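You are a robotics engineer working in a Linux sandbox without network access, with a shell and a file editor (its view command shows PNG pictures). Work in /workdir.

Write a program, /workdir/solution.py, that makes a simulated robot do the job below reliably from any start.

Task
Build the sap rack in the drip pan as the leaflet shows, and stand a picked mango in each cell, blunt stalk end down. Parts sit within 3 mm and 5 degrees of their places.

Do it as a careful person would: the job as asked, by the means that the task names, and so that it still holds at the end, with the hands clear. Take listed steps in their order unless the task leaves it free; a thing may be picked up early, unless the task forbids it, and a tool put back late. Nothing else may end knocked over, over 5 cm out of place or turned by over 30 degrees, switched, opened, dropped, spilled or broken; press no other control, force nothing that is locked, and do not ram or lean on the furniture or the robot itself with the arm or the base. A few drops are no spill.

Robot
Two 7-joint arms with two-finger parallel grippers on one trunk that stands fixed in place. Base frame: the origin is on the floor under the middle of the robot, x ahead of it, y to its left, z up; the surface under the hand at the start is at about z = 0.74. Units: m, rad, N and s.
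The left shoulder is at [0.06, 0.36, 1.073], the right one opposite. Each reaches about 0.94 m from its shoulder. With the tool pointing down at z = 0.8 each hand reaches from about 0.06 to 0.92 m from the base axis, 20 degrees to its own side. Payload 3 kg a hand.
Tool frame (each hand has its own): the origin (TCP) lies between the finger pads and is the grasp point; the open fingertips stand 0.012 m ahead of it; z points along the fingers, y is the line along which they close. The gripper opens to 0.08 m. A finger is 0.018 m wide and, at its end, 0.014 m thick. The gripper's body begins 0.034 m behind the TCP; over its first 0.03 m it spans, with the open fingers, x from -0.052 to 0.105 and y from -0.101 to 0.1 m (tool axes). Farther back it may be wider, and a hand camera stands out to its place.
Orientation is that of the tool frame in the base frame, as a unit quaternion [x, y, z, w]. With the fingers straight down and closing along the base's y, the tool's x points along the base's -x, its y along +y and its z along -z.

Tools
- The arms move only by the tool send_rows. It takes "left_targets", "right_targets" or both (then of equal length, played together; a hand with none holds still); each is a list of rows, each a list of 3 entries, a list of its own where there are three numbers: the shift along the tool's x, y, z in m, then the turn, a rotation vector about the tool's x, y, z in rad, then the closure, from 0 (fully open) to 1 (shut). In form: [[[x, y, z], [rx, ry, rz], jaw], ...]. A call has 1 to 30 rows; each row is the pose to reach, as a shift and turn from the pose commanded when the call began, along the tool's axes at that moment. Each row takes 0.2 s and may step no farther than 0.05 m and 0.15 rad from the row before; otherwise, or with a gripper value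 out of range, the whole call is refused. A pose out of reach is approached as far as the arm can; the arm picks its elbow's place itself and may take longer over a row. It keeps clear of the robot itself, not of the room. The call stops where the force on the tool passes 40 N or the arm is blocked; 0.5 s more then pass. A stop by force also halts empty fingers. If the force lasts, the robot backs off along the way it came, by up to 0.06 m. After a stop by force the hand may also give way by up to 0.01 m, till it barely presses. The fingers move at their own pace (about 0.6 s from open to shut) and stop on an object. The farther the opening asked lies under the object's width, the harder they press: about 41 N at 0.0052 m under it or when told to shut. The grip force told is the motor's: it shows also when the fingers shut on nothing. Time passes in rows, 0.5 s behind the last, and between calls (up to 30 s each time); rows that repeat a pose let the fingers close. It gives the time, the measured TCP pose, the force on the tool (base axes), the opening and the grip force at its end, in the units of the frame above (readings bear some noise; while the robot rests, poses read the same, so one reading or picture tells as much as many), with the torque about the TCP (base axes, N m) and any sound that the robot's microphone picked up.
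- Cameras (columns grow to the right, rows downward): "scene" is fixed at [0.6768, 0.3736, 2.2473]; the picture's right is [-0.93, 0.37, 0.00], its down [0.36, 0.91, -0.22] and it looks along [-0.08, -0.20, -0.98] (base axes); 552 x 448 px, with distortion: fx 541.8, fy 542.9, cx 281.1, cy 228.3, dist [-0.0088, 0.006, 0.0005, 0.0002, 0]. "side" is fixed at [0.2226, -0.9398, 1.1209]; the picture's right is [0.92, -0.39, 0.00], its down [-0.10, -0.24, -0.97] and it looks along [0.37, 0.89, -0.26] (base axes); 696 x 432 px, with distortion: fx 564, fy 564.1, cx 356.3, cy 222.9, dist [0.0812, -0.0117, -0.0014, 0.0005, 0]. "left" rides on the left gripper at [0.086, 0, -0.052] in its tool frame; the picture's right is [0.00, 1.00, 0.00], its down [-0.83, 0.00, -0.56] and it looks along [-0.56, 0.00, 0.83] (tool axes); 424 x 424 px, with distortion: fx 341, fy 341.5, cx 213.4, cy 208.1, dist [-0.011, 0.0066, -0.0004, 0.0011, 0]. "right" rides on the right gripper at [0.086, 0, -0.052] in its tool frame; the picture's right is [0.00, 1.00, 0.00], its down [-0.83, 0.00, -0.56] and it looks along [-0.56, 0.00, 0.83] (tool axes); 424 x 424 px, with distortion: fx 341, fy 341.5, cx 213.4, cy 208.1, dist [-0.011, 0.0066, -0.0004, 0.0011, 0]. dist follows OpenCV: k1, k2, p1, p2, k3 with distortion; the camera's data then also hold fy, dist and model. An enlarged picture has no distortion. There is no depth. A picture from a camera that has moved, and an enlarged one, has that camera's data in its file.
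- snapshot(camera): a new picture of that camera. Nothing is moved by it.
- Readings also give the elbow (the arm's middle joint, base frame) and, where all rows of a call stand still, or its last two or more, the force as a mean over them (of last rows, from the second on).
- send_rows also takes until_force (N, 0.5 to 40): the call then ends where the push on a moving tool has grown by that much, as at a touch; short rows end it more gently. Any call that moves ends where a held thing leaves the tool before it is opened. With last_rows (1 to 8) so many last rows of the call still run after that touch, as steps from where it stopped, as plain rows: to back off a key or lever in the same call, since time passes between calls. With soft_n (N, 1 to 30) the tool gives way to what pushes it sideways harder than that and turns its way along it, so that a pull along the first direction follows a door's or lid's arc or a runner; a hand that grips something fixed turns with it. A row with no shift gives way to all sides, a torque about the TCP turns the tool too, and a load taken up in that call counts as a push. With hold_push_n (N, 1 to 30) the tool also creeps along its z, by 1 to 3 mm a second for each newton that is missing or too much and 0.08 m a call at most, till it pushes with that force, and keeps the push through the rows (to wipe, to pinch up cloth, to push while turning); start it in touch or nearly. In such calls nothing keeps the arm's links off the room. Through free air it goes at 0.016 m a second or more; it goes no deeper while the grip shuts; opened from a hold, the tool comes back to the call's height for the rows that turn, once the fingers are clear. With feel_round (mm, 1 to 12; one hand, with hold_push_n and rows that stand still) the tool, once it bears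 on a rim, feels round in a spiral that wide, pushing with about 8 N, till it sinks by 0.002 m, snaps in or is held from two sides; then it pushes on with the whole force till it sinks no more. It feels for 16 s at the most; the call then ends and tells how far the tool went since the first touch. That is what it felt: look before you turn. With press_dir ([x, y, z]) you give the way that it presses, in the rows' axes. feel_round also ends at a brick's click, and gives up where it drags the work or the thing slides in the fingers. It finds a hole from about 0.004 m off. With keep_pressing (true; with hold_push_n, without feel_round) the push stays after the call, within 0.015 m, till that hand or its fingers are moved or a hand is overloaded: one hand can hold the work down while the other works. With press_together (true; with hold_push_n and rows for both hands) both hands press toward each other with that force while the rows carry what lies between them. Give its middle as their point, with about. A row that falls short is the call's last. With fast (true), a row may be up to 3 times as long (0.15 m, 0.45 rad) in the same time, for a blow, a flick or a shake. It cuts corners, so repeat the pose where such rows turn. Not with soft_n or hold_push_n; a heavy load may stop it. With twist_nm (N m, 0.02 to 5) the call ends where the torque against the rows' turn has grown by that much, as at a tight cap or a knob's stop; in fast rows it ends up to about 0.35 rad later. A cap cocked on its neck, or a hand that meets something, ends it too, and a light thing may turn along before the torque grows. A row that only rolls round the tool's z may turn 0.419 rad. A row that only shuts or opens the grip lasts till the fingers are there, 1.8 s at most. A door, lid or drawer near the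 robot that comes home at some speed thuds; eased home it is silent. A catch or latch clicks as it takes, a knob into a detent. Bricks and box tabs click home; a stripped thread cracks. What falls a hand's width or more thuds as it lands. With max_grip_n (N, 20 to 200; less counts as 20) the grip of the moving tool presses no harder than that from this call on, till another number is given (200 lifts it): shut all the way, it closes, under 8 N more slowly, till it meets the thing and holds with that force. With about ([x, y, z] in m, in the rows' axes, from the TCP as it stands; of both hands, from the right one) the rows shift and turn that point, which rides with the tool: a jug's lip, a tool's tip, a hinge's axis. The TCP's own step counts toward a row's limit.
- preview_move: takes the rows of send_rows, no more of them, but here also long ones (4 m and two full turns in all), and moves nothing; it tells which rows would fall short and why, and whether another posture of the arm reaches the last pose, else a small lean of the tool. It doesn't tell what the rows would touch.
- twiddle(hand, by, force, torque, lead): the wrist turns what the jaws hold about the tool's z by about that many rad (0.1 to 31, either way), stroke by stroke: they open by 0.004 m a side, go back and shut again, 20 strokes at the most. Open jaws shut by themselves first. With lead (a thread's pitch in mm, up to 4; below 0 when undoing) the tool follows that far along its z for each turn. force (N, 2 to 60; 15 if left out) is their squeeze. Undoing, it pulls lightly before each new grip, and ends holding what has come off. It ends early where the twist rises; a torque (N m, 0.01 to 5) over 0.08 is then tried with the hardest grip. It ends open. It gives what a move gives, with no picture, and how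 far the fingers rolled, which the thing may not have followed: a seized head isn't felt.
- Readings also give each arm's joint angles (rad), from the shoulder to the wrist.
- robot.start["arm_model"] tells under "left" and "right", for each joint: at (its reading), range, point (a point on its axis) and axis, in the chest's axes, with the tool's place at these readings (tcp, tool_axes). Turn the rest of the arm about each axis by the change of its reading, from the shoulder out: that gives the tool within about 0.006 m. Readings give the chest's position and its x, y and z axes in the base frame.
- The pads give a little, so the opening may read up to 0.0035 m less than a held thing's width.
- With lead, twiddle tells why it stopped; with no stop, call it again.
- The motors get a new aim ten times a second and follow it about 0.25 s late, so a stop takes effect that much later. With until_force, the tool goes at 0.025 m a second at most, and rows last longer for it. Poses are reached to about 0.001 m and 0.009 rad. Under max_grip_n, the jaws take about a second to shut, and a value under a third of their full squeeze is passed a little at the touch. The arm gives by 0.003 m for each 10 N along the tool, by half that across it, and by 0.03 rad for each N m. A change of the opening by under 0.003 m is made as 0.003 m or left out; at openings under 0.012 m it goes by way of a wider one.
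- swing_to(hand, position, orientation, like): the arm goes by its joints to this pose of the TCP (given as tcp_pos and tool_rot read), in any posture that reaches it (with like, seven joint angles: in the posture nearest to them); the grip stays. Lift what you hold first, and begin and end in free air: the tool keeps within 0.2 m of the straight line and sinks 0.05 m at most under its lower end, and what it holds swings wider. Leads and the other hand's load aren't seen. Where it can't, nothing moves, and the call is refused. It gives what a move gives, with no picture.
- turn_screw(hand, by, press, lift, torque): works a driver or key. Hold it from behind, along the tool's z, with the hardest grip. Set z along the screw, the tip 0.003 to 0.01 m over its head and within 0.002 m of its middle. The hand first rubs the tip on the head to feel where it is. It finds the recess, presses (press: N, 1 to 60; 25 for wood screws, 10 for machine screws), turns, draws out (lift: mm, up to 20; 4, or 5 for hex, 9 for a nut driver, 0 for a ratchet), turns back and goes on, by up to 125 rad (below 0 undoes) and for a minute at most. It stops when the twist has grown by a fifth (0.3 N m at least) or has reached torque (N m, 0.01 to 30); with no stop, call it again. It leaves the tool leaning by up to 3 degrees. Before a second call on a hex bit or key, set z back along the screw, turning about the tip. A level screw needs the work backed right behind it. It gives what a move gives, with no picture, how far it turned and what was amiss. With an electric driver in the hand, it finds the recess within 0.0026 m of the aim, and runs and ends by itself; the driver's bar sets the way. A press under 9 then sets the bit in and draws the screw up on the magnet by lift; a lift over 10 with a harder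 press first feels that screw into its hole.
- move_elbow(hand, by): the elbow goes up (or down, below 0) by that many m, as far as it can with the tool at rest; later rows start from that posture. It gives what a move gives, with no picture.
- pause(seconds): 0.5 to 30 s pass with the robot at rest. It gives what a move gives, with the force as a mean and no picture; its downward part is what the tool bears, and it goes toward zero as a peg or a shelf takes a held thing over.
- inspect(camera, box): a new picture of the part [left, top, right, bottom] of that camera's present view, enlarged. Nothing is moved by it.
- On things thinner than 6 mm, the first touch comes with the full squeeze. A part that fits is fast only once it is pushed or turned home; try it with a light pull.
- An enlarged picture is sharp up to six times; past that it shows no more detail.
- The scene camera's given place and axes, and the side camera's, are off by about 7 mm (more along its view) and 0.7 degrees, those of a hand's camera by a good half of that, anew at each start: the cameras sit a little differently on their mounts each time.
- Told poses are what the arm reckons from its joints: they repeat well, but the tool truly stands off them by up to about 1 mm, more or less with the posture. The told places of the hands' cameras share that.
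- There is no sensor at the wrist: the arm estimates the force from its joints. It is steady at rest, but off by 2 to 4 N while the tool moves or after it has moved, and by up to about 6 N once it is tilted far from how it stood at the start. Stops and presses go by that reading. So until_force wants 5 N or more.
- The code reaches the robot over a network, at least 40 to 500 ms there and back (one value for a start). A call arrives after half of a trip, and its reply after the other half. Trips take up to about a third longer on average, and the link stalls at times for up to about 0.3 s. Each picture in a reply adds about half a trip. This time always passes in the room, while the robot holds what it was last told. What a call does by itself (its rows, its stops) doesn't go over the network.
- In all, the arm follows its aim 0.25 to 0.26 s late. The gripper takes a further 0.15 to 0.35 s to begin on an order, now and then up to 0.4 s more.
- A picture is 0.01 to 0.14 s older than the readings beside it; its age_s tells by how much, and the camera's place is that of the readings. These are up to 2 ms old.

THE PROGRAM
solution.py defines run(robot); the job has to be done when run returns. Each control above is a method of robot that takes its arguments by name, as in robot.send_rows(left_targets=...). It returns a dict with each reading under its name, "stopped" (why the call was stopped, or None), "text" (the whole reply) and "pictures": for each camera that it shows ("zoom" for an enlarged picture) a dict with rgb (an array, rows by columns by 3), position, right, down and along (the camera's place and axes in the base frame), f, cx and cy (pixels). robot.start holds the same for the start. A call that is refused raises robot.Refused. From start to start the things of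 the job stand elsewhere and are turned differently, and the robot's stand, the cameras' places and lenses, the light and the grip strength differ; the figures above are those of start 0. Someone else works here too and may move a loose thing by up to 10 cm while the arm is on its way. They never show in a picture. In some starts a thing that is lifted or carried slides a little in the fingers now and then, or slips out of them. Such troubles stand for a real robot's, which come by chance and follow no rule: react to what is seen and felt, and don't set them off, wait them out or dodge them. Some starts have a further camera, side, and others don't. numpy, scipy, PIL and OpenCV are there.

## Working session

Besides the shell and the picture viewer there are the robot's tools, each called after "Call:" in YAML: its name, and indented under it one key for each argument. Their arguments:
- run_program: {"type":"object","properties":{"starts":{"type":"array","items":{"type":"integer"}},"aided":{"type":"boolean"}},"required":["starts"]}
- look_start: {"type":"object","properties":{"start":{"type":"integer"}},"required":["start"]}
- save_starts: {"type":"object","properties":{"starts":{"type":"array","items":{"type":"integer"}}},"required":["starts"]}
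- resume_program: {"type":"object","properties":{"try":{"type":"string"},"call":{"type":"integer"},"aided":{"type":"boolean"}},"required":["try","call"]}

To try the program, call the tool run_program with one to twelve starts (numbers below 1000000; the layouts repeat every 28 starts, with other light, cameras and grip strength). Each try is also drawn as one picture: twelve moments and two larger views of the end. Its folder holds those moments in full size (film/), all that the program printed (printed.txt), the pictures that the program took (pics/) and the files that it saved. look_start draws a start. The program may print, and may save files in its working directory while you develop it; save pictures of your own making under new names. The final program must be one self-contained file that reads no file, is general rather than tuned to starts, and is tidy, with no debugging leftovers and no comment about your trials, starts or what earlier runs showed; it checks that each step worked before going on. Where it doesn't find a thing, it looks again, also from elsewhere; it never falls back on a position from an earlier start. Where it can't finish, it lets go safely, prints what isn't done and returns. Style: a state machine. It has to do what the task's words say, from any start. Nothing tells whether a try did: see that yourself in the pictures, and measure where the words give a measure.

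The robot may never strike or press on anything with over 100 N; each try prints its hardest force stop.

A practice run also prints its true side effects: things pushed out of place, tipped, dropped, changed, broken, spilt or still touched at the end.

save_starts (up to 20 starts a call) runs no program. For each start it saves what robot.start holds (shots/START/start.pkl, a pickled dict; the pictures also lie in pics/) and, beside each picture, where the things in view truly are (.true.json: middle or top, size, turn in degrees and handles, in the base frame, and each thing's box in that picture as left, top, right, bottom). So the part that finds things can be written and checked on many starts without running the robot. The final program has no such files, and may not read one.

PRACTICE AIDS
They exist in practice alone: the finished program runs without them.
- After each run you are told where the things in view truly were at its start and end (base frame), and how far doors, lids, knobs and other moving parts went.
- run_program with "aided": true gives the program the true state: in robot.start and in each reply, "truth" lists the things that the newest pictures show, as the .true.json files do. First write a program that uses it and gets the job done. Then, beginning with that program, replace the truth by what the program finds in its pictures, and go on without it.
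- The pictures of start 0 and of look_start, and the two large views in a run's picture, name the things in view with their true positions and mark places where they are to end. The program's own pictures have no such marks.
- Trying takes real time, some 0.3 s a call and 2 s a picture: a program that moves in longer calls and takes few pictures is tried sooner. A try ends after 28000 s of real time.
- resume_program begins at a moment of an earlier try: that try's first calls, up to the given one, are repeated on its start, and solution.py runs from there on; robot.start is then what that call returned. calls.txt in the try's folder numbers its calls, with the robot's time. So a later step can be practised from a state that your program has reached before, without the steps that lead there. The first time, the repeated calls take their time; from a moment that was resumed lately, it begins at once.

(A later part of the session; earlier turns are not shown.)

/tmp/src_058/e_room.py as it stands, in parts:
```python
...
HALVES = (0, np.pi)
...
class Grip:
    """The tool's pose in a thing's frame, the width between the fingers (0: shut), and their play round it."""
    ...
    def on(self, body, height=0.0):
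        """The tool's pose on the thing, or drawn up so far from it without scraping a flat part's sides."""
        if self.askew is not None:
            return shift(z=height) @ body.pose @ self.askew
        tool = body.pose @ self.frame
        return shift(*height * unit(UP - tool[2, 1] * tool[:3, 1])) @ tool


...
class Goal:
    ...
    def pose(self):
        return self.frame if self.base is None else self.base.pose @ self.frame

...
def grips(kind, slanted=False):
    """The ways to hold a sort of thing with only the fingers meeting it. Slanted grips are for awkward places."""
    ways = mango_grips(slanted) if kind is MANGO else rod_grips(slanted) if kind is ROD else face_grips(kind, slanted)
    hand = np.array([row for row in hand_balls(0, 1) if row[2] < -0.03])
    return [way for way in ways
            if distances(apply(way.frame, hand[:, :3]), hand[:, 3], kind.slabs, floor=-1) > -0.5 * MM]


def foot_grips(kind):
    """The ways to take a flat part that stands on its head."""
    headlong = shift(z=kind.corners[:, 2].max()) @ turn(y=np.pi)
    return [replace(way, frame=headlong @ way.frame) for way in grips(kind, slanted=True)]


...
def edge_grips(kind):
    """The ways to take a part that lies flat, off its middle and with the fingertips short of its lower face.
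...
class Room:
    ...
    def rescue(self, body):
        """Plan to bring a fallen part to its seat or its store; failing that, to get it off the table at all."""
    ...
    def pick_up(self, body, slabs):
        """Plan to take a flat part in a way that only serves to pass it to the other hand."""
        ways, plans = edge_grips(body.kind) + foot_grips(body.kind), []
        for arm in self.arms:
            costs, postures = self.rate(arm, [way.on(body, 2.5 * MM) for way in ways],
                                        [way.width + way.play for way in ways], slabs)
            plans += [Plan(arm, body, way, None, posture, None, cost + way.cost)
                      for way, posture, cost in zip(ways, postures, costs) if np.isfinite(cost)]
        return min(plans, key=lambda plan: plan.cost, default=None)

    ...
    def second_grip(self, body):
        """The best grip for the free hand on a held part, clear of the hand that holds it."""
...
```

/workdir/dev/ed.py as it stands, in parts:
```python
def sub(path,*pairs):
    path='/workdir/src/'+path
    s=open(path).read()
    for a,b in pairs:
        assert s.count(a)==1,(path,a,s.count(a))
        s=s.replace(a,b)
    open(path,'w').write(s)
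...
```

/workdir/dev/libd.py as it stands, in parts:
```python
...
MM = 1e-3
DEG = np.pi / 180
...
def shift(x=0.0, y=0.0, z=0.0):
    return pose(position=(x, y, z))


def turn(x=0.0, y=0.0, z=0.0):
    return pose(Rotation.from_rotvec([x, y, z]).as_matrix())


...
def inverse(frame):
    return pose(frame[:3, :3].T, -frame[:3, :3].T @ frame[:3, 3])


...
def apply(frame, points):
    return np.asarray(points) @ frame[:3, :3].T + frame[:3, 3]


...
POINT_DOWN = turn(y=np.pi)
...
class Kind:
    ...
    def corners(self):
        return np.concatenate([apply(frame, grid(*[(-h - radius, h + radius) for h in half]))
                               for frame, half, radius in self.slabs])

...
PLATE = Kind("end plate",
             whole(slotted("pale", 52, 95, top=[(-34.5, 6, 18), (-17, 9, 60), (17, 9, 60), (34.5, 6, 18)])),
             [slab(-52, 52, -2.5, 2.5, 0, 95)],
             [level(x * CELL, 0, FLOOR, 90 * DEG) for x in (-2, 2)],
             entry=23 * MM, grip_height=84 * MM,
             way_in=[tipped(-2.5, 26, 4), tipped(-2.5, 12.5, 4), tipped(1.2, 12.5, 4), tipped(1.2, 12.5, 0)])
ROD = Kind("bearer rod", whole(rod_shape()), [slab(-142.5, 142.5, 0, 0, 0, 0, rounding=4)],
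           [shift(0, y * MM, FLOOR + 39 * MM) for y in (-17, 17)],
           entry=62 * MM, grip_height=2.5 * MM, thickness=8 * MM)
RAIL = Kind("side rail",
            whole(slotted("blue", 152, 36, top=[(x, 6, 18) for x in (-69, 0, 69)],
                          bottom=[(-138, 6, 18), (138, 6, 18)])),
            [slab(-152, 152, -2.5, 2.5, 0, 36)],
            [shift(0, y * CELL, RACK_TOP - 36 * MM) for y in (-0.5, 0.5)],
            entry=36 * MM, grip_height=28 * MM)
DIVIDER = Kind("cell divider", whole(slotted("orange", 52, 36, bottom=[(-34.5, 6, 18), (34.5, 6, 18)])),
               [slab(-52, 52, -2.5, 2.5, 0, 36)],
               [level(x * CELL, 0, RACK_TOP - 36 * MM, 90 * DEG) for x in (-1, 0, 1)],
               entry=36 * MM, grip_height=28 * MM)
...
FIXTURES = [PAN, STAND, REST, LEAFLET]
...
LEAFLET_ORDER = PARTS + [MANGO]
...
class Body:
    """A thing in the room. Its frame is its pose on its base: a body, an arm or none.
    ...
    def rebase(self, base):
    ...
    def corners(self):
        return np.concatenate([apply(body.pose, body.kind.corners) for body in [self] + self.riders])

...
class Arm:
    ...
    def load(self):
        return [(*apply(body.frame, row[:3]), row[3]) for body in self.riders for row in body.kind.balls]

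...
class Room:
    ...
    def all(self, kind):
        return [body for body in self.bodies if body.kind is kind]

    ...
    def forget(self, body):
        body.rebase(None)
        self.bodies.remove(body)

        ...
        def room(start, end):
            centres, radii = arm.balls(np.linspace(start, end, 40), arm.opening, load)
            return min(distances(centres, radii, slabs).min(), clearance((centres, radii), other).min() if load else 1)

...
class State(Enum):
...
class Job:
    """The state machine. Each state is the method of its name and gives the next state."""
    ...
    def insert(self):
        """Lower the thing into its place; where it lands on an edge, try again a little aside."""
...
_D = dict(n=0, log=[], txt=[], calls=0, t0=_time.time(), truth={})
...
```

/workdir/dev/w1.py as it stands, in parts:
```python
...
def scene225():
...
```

```bash
cd /workdir; awk '$2>395 && $2<700 {printf "%s:%s:%s ", $1, int($2), substr($4,1,2)} END {print ""}' runs/066_start225/calls.txt | fold -w 200; cat build.sh
```

```text
246:397:se 247:400:sw 248:401:se 249:401:in 250:403:se 251:403:in 252:405:se 253:406:se 254:406:se 255:409:se 256:410:se 257:411:se 258:412:se 259:413:se 260:415:se 261:417:se 262:420:sw 263:421:se 26
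4:422:se 265:426:sw 266:428:sw 267:428:in 268:429:in 269:431:se 270:431:in 271:431:in 272:433:se 273:434:se 274:435:se 275:439:se 276:440:se 277:443:se 278:444:se 279:444:in 280:445:in 281:447:sw 282:
450:sw 283:453:sw 284:453:in 285:455:se 286:458:sw 287:459:se 288:459:in 289:461:se 290:461:in 291:462:se 292:463:se 293:464:se 294:467:se 295:468:se 296:468:se 297:469:se 298:471:se 299:473:se 300:47
4:se 301:476:sw 302:478:se 303:480:se 304:482:se 305:484:sw 306:485:in 307:487:sw 308:488:in 309:489:sw 310:490:in 311:493:sw 312:493:in 313:496:sw 314:497:se 315:499:sw 316:500:in 317:502:sw 318:503:
in 319:506:sw 320:506:in 321:509:se 322:513:sw 323:516:sw 324:516:in 325:519:sw 326:522:sw 327:522:in 328:530:sw 329:531:se 330:535:sw 331:535:in 332:537:sw 333:541:sw 334:541:in 335:565:se 336:568:sw
 337:570:sw 338:570:in 339:573:sw 340:573:in 341:575:sw 342:575:in 343:578:sw 344:578:in 345:581:sw 346:582:se 347:584:sw 348:584:in 349:586:sw 350:587:in 351:589:sw 352:589:in 353:591:sw 354:592:in 3
55:595:se 356:598:sw 357:601:sw 358:601:in 359:604:sw 360:606:sw 361:606:in 362:615:sw 363:617:se 364:620:sw 365:620:in 366:624:sw 367:626:sw 368:626:in 369:652:se 370:654:sw 371:657:sw 372:657:in 373
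:660:sw 374:660:in 375:662:sw 376:662:in 377:665:sw 378:665:in 379:668:sw 380:669:se 381:671:sw 382:671:in 383:674:sw 384:674:in 385:676:sw 386:676:in 387:680:sw 388:680:in 389:683:se 390:686:sw 391:6
89:sw 392:689:in 393:691:sw 394:694:sw 395:694:in 
#!/bin/bash
# ./build.sh [debug]
cd /workdir
cat src/[a-z]_*.py > dev/lib.py
if [ "$1" = debug ]; then cat src/[a-z]_*.py dev/debug.py > solution.py; else cat src/[a-z]_*.py > solution.py; fi
cat src/[a-z]_*.py dev/debug.py > dev/libd.py
python3 -c "import ast;ast.parse(open('solution.py').read())"
```

```bash
cd /workdir; cat > dev/stA.py <<'EOF'

# ---- practice only: calibrate at a resumed start and save the state
_run0 = run
def run(robot):
    st = _pickle.load(open(f'/workdir/shots/{START}/start.pkl', 'rb'))
    now = robot.start; robot.start = {**st, **{k: v for k, v in now.items() if k != 'pictures'}}
    Job.choose = lambda self: State.DONE
    _run0(robot)
    job = _D['job']; B = job.room.bodies
    _pickle.dump(dict(arms={a.name: (a.mount, a.cast) for a in job.arms},
                      bodies=[(b.kind.name, b.frame, B.index(b.base) if b.base else None) for b in B]), open('state.pkl', 'wb'))
EOF
cat > dev/stB.py <<'EOF'

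# ---- practice only: go on from a saved state, with SEATED = {kind: seats} and one LOST part
_run0 = run
def run(robot):
    st = _pickle.load(open(f'/workdir/shots/{START}/start.pkl', 'rb')); F = _pickle.load(open(f'/workdir/dev/st{START}.pkl', 'rb'))
    now = robot.start; robot.start = {**st, **{k: v for k, v in now.items() if k != 'pictures'}}
    K = {k.name: k for k in LEAFLET_ORDER + FIXTURES}
    init = Job.__init__
    def _init(self, robot):
        init(self, robot)
        for a in self.arms: a.mount, a.cast = F['arms'][a.name]
        B = [Body(K[k], f) for k, f, _ in F['bodies']]
        for b, (_, _, base) in zip(B, F['bodies']):
            if base is not None: b.base = B[base]; b.base.riders.append(b)
        self.room.bodies = B; self.calibrated = True
        setup(self.room)
    Job.__init__ = _init
    _run0(robot)
def setup(room):
    pan = room.pan
    for kind in (PLATE, ROD):
        for i, b in enumerate(room.all(kind)): b.rebase(pan); b.frame = kind.seats[i]; b.seat = i
    a, b = room.all(RAIL); a.rebase(pan)
    a.seat = int(np.argmax([apply(pan.pose, f[:3, 3])[0] for f in RAIL.seats])); a.frame = RAIL.seats[a.seat]
    room.forget(b)
EOF
(cat dev/libd.py dev/stA.py; echo "START=225") > solution.py
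```

```text
(no output)
```

Call:
resume_program:
  try: "066_start225"
  call: 1

```text
start 225: the program ran to its end; ended at 81 s after 40 calls; force stops 0; side effects: none; picture: runs/068_start225/film.png
truly, at the start (base frame, m): drip pan middle [0.602, -0.063, 0.753], turned -98.0 degrees; end plate middle [0.513, -0.416, 0.795], turned -19.0 degrees; end plate middle [0.499, -0.455, 0.795], turned -19.0 degrees; cell divider middle [0.554, -0.297, 0.766], turned -19.0 degrees; cell divider middle [0.54, -0.336, 0.766], turned -19.0 degrees; cell divider middle [0.526, -0.376, 0.766], turned -19.0 degrees; bearer rod middle [0.688, 0.311, 0.761], turned -74.0 degrees; side rail middle [0.769, 0.334, 0.766], turned -74.0 degrees; bearer rod middle [0.728, 0.323, 0.761], turned -74.0 degrees; side rail middle [0.81, 0.345, 0.766], turned -74.0 degrees; picked mango middle [0.77, -0.259, 0.763], turned 3.0 degrees; picked mango middle [0.711, -0.374, 0.763], turned -5.0 degrees; picked mango middle [0.691, -0.48, 0.763], turned -13.0 degrees; picked mango middle [0.773, -0.113, 0.763], turned -59.0 degrees; plate stand middle [0.526, -0.376, 0.75], turned -109.0 degrees; rail rest middle [0.749, 0.329, 0.751], turned -74.0 degrees
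truly, at the end (base frame, m): drip pan middle [0.602, -0.063, 0.753], turned -98.0 degrees; end plate middle [0.513, -0.416, 0.795], turned -19.0 degrees; end plate middle [0.499, -0.455, 0.795], turned -19.0 degrees; cell divider middle [0.554, -0.297, 0.766], turned -19.0 degrees; cell divider middle [0.54, -0.336, 0.766], turned -19.0 degrees; cell divider middle [0.526, -0.376, 0.766], turned -19.0 degrees; bearer rod middle [0.688, 0.311, 0.761], turned -74.0 degrees; side rail middle [0.769, 0.334, 0.766], turned -74.0 degrees; bearer rod middle [0.728, 0.323, 0.761], turned -74.0 degrees; side rail middle [0.81, 0.345, 0.766], turned -74.0 degrees; picked mango middle [0.77, -0.259, 0.763], turned 3.0 degrees; picked mango middle [0.711, -0.374, 0.763], turned -5.0 degrees; picked mango middle [0.691, -0.48, 0.763], turned -13.0 degrees; picked mango middle [0.773, -0.113, 0.763], turned -59.0 degrees; plate stand middle [0.526, -0.376, 0.75], turned -109.0 degrees
```

```bash
cd /workdir; cp runs/068_start225/state.pkl dev/st225.pkl; (cat dev/libd.py dev/stB.py; echo "START=225"; echo "Job.MOST_SETBACKS=1"; echo "Job.approach=lambda self: State.DONE") > solution.py
```

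```text
(no output)
```

Call:
resume_program:
  try: "066_start225"
  call: 304

```text
start 225: the program ran to its end; ended at 676 s after 74 calls; force stops 0; side effects: none; picture: runs/069_start225/film.png
truly, at the start (base frame, m): drip pan middle [0.602, -0.063, 0.753], turned -98.0 degrees; end plate middle [0.513, -0.416, 0.795], turned -19.0 degrees; end plate middle [0.499, -0.455, 0.795], turned -19.0 degrees; cell divider middle [0.554, -0.297, 0.766], turned -19.0 degrees; cell divider middle [0.54, -0.336, 0.766], turned -19.0 degrees; cell divider middle [0.526, -0.376, 0.766], turned -19.0 degrees; bearer rod middle [0.688, 0.311, 0.761], turned -74.0 degrees; side rail middle [0.769, 0.334, 0.766], turned -74.0 degrees; bearer rod middle [0.728, 0.323, 0.761], turned -74.0 degrees; side rail middle [0.81, 0.345, 0.766], turned -74.0 degrees; picked mango middle [0.77, -0.259, 0.763], turned 3.0 degrees; picked mango middle [0.711, -0.374, 0.763], turned -5.0 degrees; picked mango middle [0.691, -0.48, 0.763], turned -13.0 degrees; picked mango middle [0.773, -0.113, 0.763], turned -59.0 degrees; plate stand middle [0.526, -0.376, 0.75], turned -109.0 degrees; rail rest middle [0.749, 0.329, 0.751], turned -74.0 degrees
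truly, at the end (base frame, m): drip pan middle [0.602, -0.063, 0.753], turned -98.0 degrees; end plate middle [0.621, 0.074, 0.792], turned 172.0 degrees; end plate middle [0.584, -0.2, 0.792], turned -8.0 degrees; cell divider middle [0.499, -0.455, 0.766], turned -20.0 degrees; cell divider middle [0.54, -0.336, 0.766], turned -19.0 degrees; cell divider middle [0.526, -0.376, 0.766], turned -19.0 degrees; bearer rod middle [0.585, -0.062, 0.784], turned -98.0 degrees; side rail middle [0.636, -0.067, 0.821], turned -98.0 degrees; bearer rod middle [0.619, -0.066, 0.784], turned -98.0 degrees; side rail middle [0.706, 0.06, 0.754], turned -85.0 degrees; picked mango middle [0.77, -0.259, 0.763], turned 3.0 degrees; picked mango middle [0.711, -0.374, 0.763], turned -5.0 degrees; picked mango middle [0.691, -0.48, 0.763], turned -13.0 degrees; picked mango middle [0.773, -0.113, 0.763], turned -59.0 degrees
choose: there is no way to bring the next side rail to the rack
choose: there is no way to bring the next side rail to the rack
Not seen in place: side rail, cell divider, cell divider, cell divider, mango, mango, mango, mango.
```

```bash
cd /workdir; grep -i "rail\|==\|SETB" runs/069_start225/debug.txt | grep -v "mango\|plate" | cut -c1-150 | sed 's/moved \[[^]]*\]//' | head -60
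```

```text
[0] == survey cpu 1s real 138s
[19] == take_stock cpu 2s real 148s
[26] fit15 side rail share 0.88  at [635.73 -67.28 803.11] 82.4
[26] fit16 side rail share 0.90  at [635.65 -67.33 803.19] 82.4
[26] fit17 side rail share 0.90  at [635.74 -67.27 803.1 ] 82.4
[26] fit23 side rail share 0.00  at [565.63 -58.49 802.35] 82.3
[26] fit24 side rail share 0.00  at [565.32 -58.75 802.01] 82.5
[26] fit25 side rail share 0.00  at [565.45 -73.53 783.25] 82.6
[33] fit42 side rail share 0.00  at [769.01 333.53 747.84] -74.4
[33] fit43 side rail share 0.00  at [769.02 333.48 747.83] -74.5
[33] fit44 side rail share 0.00  at [755.9  376.57 747.9 ] -74.5
[33] fit45 side rail share 0.00  at [809.53 344.68 747.98] -74.5
[33] fit46 side rail share 0.00  at [809.61 344.46 747.99] -74.5
[33] fit47 side rail share 0.00  at [796.28 388.22 748.04] -74.4
[33] fit48 side rail share 0.85  at [692.96  58.45 741.08] 95.0
[33] fit49 side rail share 0.28  at [726.82  61.53 741.38] -82.7
[33] fit50 side rail share 0.12  at [680.32  57.11 769.59] 97.9
[33] fit51 side rail share 0.17  at [726.42  81.27 738.21] -82.0
[33] fit52 side rail share 0.11  at [705.08  79.17 811.68] -92.7
[40]    rail rest None [748.79 327.93 739.77] -74.4 up 1.0
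[40]    side rail 0 [635.52 -67.6  803.54] 82.4 up 1.0
[40]    side rail None [692.96  58.45 741.83] 95.0 up 0.7
[40] == choose cpu 43s real 203s
[40] SETBACK there is no way to bring the next side rail to the rack
[40] == recover cpu 47s real 207s
[40] == survey cpu 47s real 207s
[58] == take_stock cpu 48s real 219s
[65] fit76 side rail share 0.87  at [636.37 -67.36 803.06] 82.3
[65] fit77 side rail share 0.90  at [636.25 -67.39 803.12] 82.3
[65] fit78 side rail share 0.89  at [636.39 -67.36 803.06] 82.3
[65] fit84 side rail share 0.00  at [566.3  -58.26 802.21] 82.3
[65] fit85 side rail share 0.00  at [566.16 -58.25 802.02] 82.4
[65] fit86 side rail share 0.00  at [565.84 -73.36 783.52] 82.6
[72] fit103 side rail share 0.00  at [768.96 333.53 747.83] -74.4
[72] fit104 side rail share 0.00  at [768.93 333.47 747.83] -74.4
[72] fit105 side rail share 0.00  at [755.86 376.64 747.91] -74.4
[72] fit106 side rail share 0.00  at [809.46 344.94 747.98] -74.5
[72] fit107 side rail share 0.00  at [809.46 345.01 747.97] -74.5
[72] fit108 side rail share 0.00  at [796.25 388.38 748.04] -74.4
[72] fit109 side rail share 0.84  at [693.09  58.69 740.82] 95.0
[72] fit110 side rail share 0.12  at [729.38  -6.69 769.78] -79.3
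[72]    rail rest None [748.79 327.93 739.77] -74.4 up 1.0
[72]    side rail 0 [636.06 -67.65 803.4 ] 82.3 up 1.0
[72]    side rail None [693.09  58.69 741.88] 95.0 up 0.7
[72] == choose cpu 74s real 253s
[72] SETBACK there is no way to bring the next side rail to the rack
[72] == finish cpu 78s real 257s
```

```bash
cd /workdir; cat > /tmp/ed2.py <<'EOF'
import sys; sys.path.insert(0, '/workdir/dev')
from ed import *
sub('e_room.py',
 ('''def foot_grips(kind):
    """The ways to take a flat part that stands on its head."""
    headlong = shift(z=kind.corners[:, 2].max()) @ turn(y=np.pi)
    return [replace(way, frame=headlong @ way.frame) for way in grips(kind, slanted=True)]
''', '''def headlong(kind):
    """The frame on a flat part's upper edge that is upright when the part stands on its head."""
    return shift(z=kind.corners[:, 2].max()) @ turn(y=np.pi)


def foot_grips(kind):
    """The ways to take a flat part that stands on its head."""
    return [replace(way, frame=headlong(kind) @ way.frame) for way in grips(kind, slanted=True)]


def righting_grips(body):
    """The ways to take a low part that leans on something: upright fingers stand it on its edge as they close."""
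    kind = body.kind
    foot = np.eye(4) if body.pose[2, 2] > 0 else headlong(kind)
    lean = np.arctan2(*(body.pose @ foot)[2, 1:3])
    if kind is PLATE or not 10 * DEG < abs(lean) < 55 * DEG:
        return []
    overhang = kind.corners[:, 2].max() * np.sin(lean)
    astride = foot @ turn(x=-lean) @ shift(y=-overhang / 2)
    stances = [shift(side * x * MM, 0, 15 * MM) @ POINT_DOWN @ turn(z=flip)
               for x, side, flip in product((52, 88, 110) if kind is RAIL else (42, 20), (-1, 1), HALVES)]
    return [Grip(foot @ tool, kind.thickness, abs(overhang) + 12 * MM, 1.0, astride @ tool) for tool in stances]
'''),
 ('ways, plans = edge_grips(body.kind) + foot_grips(body.kind), []', 'ways, plans = edge_grips(body.kind) + foot_grips(body.kind) + righting_grips(body), []'))
EOF
python3 /tmp/ed2.py; ./build.sh; cat > dev/w2.py <<'EOF'
import sys; sys.path.insert(0, '/workdir/dev')
from w1 import *
job, b = scene225(); room = job.room
b.frame = shift(0.693, 0.0585, 0.7418) @ turn(z=95 * DEG) @ turn(x=45 * DEG)
print('middle', b.middle / MM)
p = room.rescue(b); print(p and (p.arm.name, p.cost, p.grip.on(b).round(3), p.grip.play))
for kind in (RAIL, DIVIDER):
    for up in (0, np.pi):
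        c = Body(kind, shift(0.5, 0, 0.8) @ turn(x=0.7 + up)); out = []
        for g in righting_grips(c):
            arm = job.arms[1]; arm.link.readings = {**arm.link.readings, 'left_gripper_width': 0.005}
            d = Body(kind, inverse(g.frame), arm)
            try: s = room.second_grip(d); out.append(f'{g.frame[0,3]/MM:.0f}->{s.frame[0,3]/MM:.0f}/{np.degrees(np.arcsin(s.frame[0,2])):.0f}')
            except Setback: out.append(f'{g.frame[0,3]/MM:.0f}->none')
        print(kind.name, round(up), *out)
EOF
python3 dev/w2.py; (cat dev/libd.py dev/stB.py; echo "START=225") > solution.py
```

```text
middle [705.68  59.61 754.53]
('left', np.float64(1.156996564610987), array([[-0.09,  1.  , -0.  ,  0.7 ],
       [ 1.  ,  0.09,  0.  ,  0.17],
       [ 0.  , -0.  , -1.  ,  0.76],
       [ 0.  ,  0.  ,  0.  ,  1.  ]]), np.float64(0.037455844122715715))
side rail 0 -52->none -52->none 52->none 52->none -88->44/-36 -88->44/-36 88->-44/36 88->-44/36 -110->44/-36 -110->44/-36 110->-44/36 110->-44/36
side rail 3 52->0/0 52->0/0 -52->0/0 -52->0/0 88->0/0 88->0/0 -88->0/0 -88->0/0 110->0/0 110->0/0 -110->0/0 -110->0/0
cell divider 0 -42->44/-60 -42->none 42->none 42->-44/60 -20->44/-60 -20->none 20->none 20->-44/60
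cell divider 3 42->0/0 42->0/0 -42->0/0 -42->0/0 20->-44/12 20->-44/12 -20->44/-12 -20->44/-12
```

```bash
cd /workdir && ls && wc -l src/*.py && cat build.sh && tail -40 solution.py
```

```text
build.sh
dev
pics
runs
shots
solution.py
src
start0
    99 src/a_head.py
   312 src/b_shapes.py
   512 src/c_vision.py
   301 src/d_arm.py
   523 src/e_room.py
   633 src/f_job.py
  2380 total
#!/bin/bash
# ./build.sh [debug]
cd /workdir
cat src/[a-z]_*.py > dev/lib.py
if [ "$1" = debug ]; then cat src/[a-z]_*.py dev/debug.py > solution.py; else cat src/[a-z]_*.py > solution.py; fi
cat src/[a-z]_*.py dev/debug.py > dev/libd.py
python3 -c "import ast;ast.parse(open('solution.py').read())"
Room.watch = _w
def run(robot):
    try: Job(robot).run()
    except Exception: _say(_tb.format_exc()); raise
    finally:
        if 'truth' in robot.start:
            _T = robot.snapshot(camera='scene')['truth']
            _p = [t for t in _T if t['name'] == 'drip pan']
            if _p:
                _P = inverse(level(*_p[0]['centre'][:2], TABLE, _p[0]['yaw'] * DEG))
                _say('TRUTH', '; '.join(f"{t['name'].split()[-1]} {np.round(apply(_P, t['centre']) / MM).astype(int)} y{(t['yaw'] - _p[0]['yaw'] + 180) % 360 - 180:.0f} t{t['tilt']} h{(t['foot_top_z'][1]-t['foot_top_z'][0])/MM:.0f}" for t in _T if t['name'].split()[-1] in ('plate', 'rod', 'rail', 'divider', 'mango')))
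        open('debug.txt', 'w').write('\n'.join(_D['txt']) + '\n')
        _pickle.dump((robot.start, _D['log']), open('log.pkl', 'wb'))
        _pickle.dump(_D.get('fits'), open('fits.pkl', 'wb'))

# ---- practice only: go on from a saved state, with SEATED = {kind: seats} and one LOST part
_run0 = run
def run(robot):
    st = _pickle.load(open(f'/workdir/shots/{START}/start.pkl', 'rb')); F = _pickle.load(open(f'/workdir/dev/st{START}.pkl', 'rb'))
    now = robot.start; robot.start = {**st, **{k: v for k, v in now.items() if k != 'pictures'}}
    K = {k.name: k for k in LEAFLET_ORDER + FIXTURES}
    init = Job.__init__
    def _init(self, robot):
        init(self, robot)
        for a in self.arms: a.mount, a.cast = F['arms'][a.name]
        B = [Body(K[k], f) for k, f, _ in F['bodies']]
        for b, (_, _, base) in zip(B, F['bodies']):
            if base is not None: b.base = B[base]; b.base.riders.append(b)
        self.room.bodies = B; self.calibrated = True
        setup(self.room)
    Job.__init__ = _init
    _run0(robot)
def setup(room):
    pan = room.pan
    for kind in (PLATE, ROD):
        for i, b in enumerate(room.all(kind)): b.rebase(pan); b.frame = kind.seats[i]; b.seat = i
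    a, b = room.all(RAIL); a.rebase(pan)
    a.seat = int(np.argmax([apply(pan.pose, f[:3, 3])[0] for f in RAIL.seats])); a.frame = RAIL.seats[a.seat]
    room.forget(b)
START=225
```

```bash
cd /workdir && diff -r runs/src_058_backup src; ls runs | tail -30
```

```text
diff -r runs/src_058_backup/e_room.py src/e_room.py
109a110,114
> def headlong(kind):
>     """The frame on a flat part's upper edge that is upright when the part stands on its head."""
>     return shift(z=kind.corners[:, 2].max()) @ turn(y=np.pi)
> 
> 
112,113c117,131
<     headlong = shift(z=kind.corners[:, 2].max()) @ turn(y=np.pi)
<     return [replace(way, frame=headlong @ way.frame) for way in grips(kind, slanted=True)]
---
>     return [replace(way, frame=headlong(kind) @ way.frame) for way in grips(kind, slanted=True)]
> 
> 
> def righting_grips(body):
>     """The ways to take a low part that leans on something: upright fingers stand it on its edge as they close."""
>     kind = body.kind
>     foot = np.eye(4) if body.pose[2, 2] > 0 else headlong(kind)
>     lean = np.arctan2(*(body.pose @ foot)[2, 1:3])
>     if kind is PLATE or not 10 * DEG < abs(lean) < 55 * DEG:
>         return []
>     overhang = kind.corners[:, 2].max() * np.sin(lean)
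>     astride = foot @ turn(x=-lean) @ shift(y=-overhang / 2)
>     stances = [shift(side * x * MM, 0, 15 * MM) @ POINT_DOWN @ turn(z=flip)
>                for x, side, flip in product((52, 88, 110) if kind is RAIL else (42, 20), (-1, 1), HALVES)]
>     return [Grip(foot @ tool, kind.thickness, abs(overhang) + 12 * MM, 1.0, astride @ tool) for tool in stances]
356c374
<         ways, plans = edge_grips(body.kind) + foot_grips(body.kind), []
---
>         ways, plans = edge_grips(body.kind) + foot_grips(body.kind) + righting_grips(body), []
058_start209
058_start210
058_start211
059_start212
059_start213
059_start214
059_start215
059_start216
059_start217
059_start218
059_start219
059_start220
059_start221
059_start222
059_start223
060_start218
061_start218
062_start218
063_start218
064_start218
065_start218
066_start224
066_start225
066_start226
066_start227
068_start225
069_start225
final_v3.py
src_049_backup
src_058_backup
```

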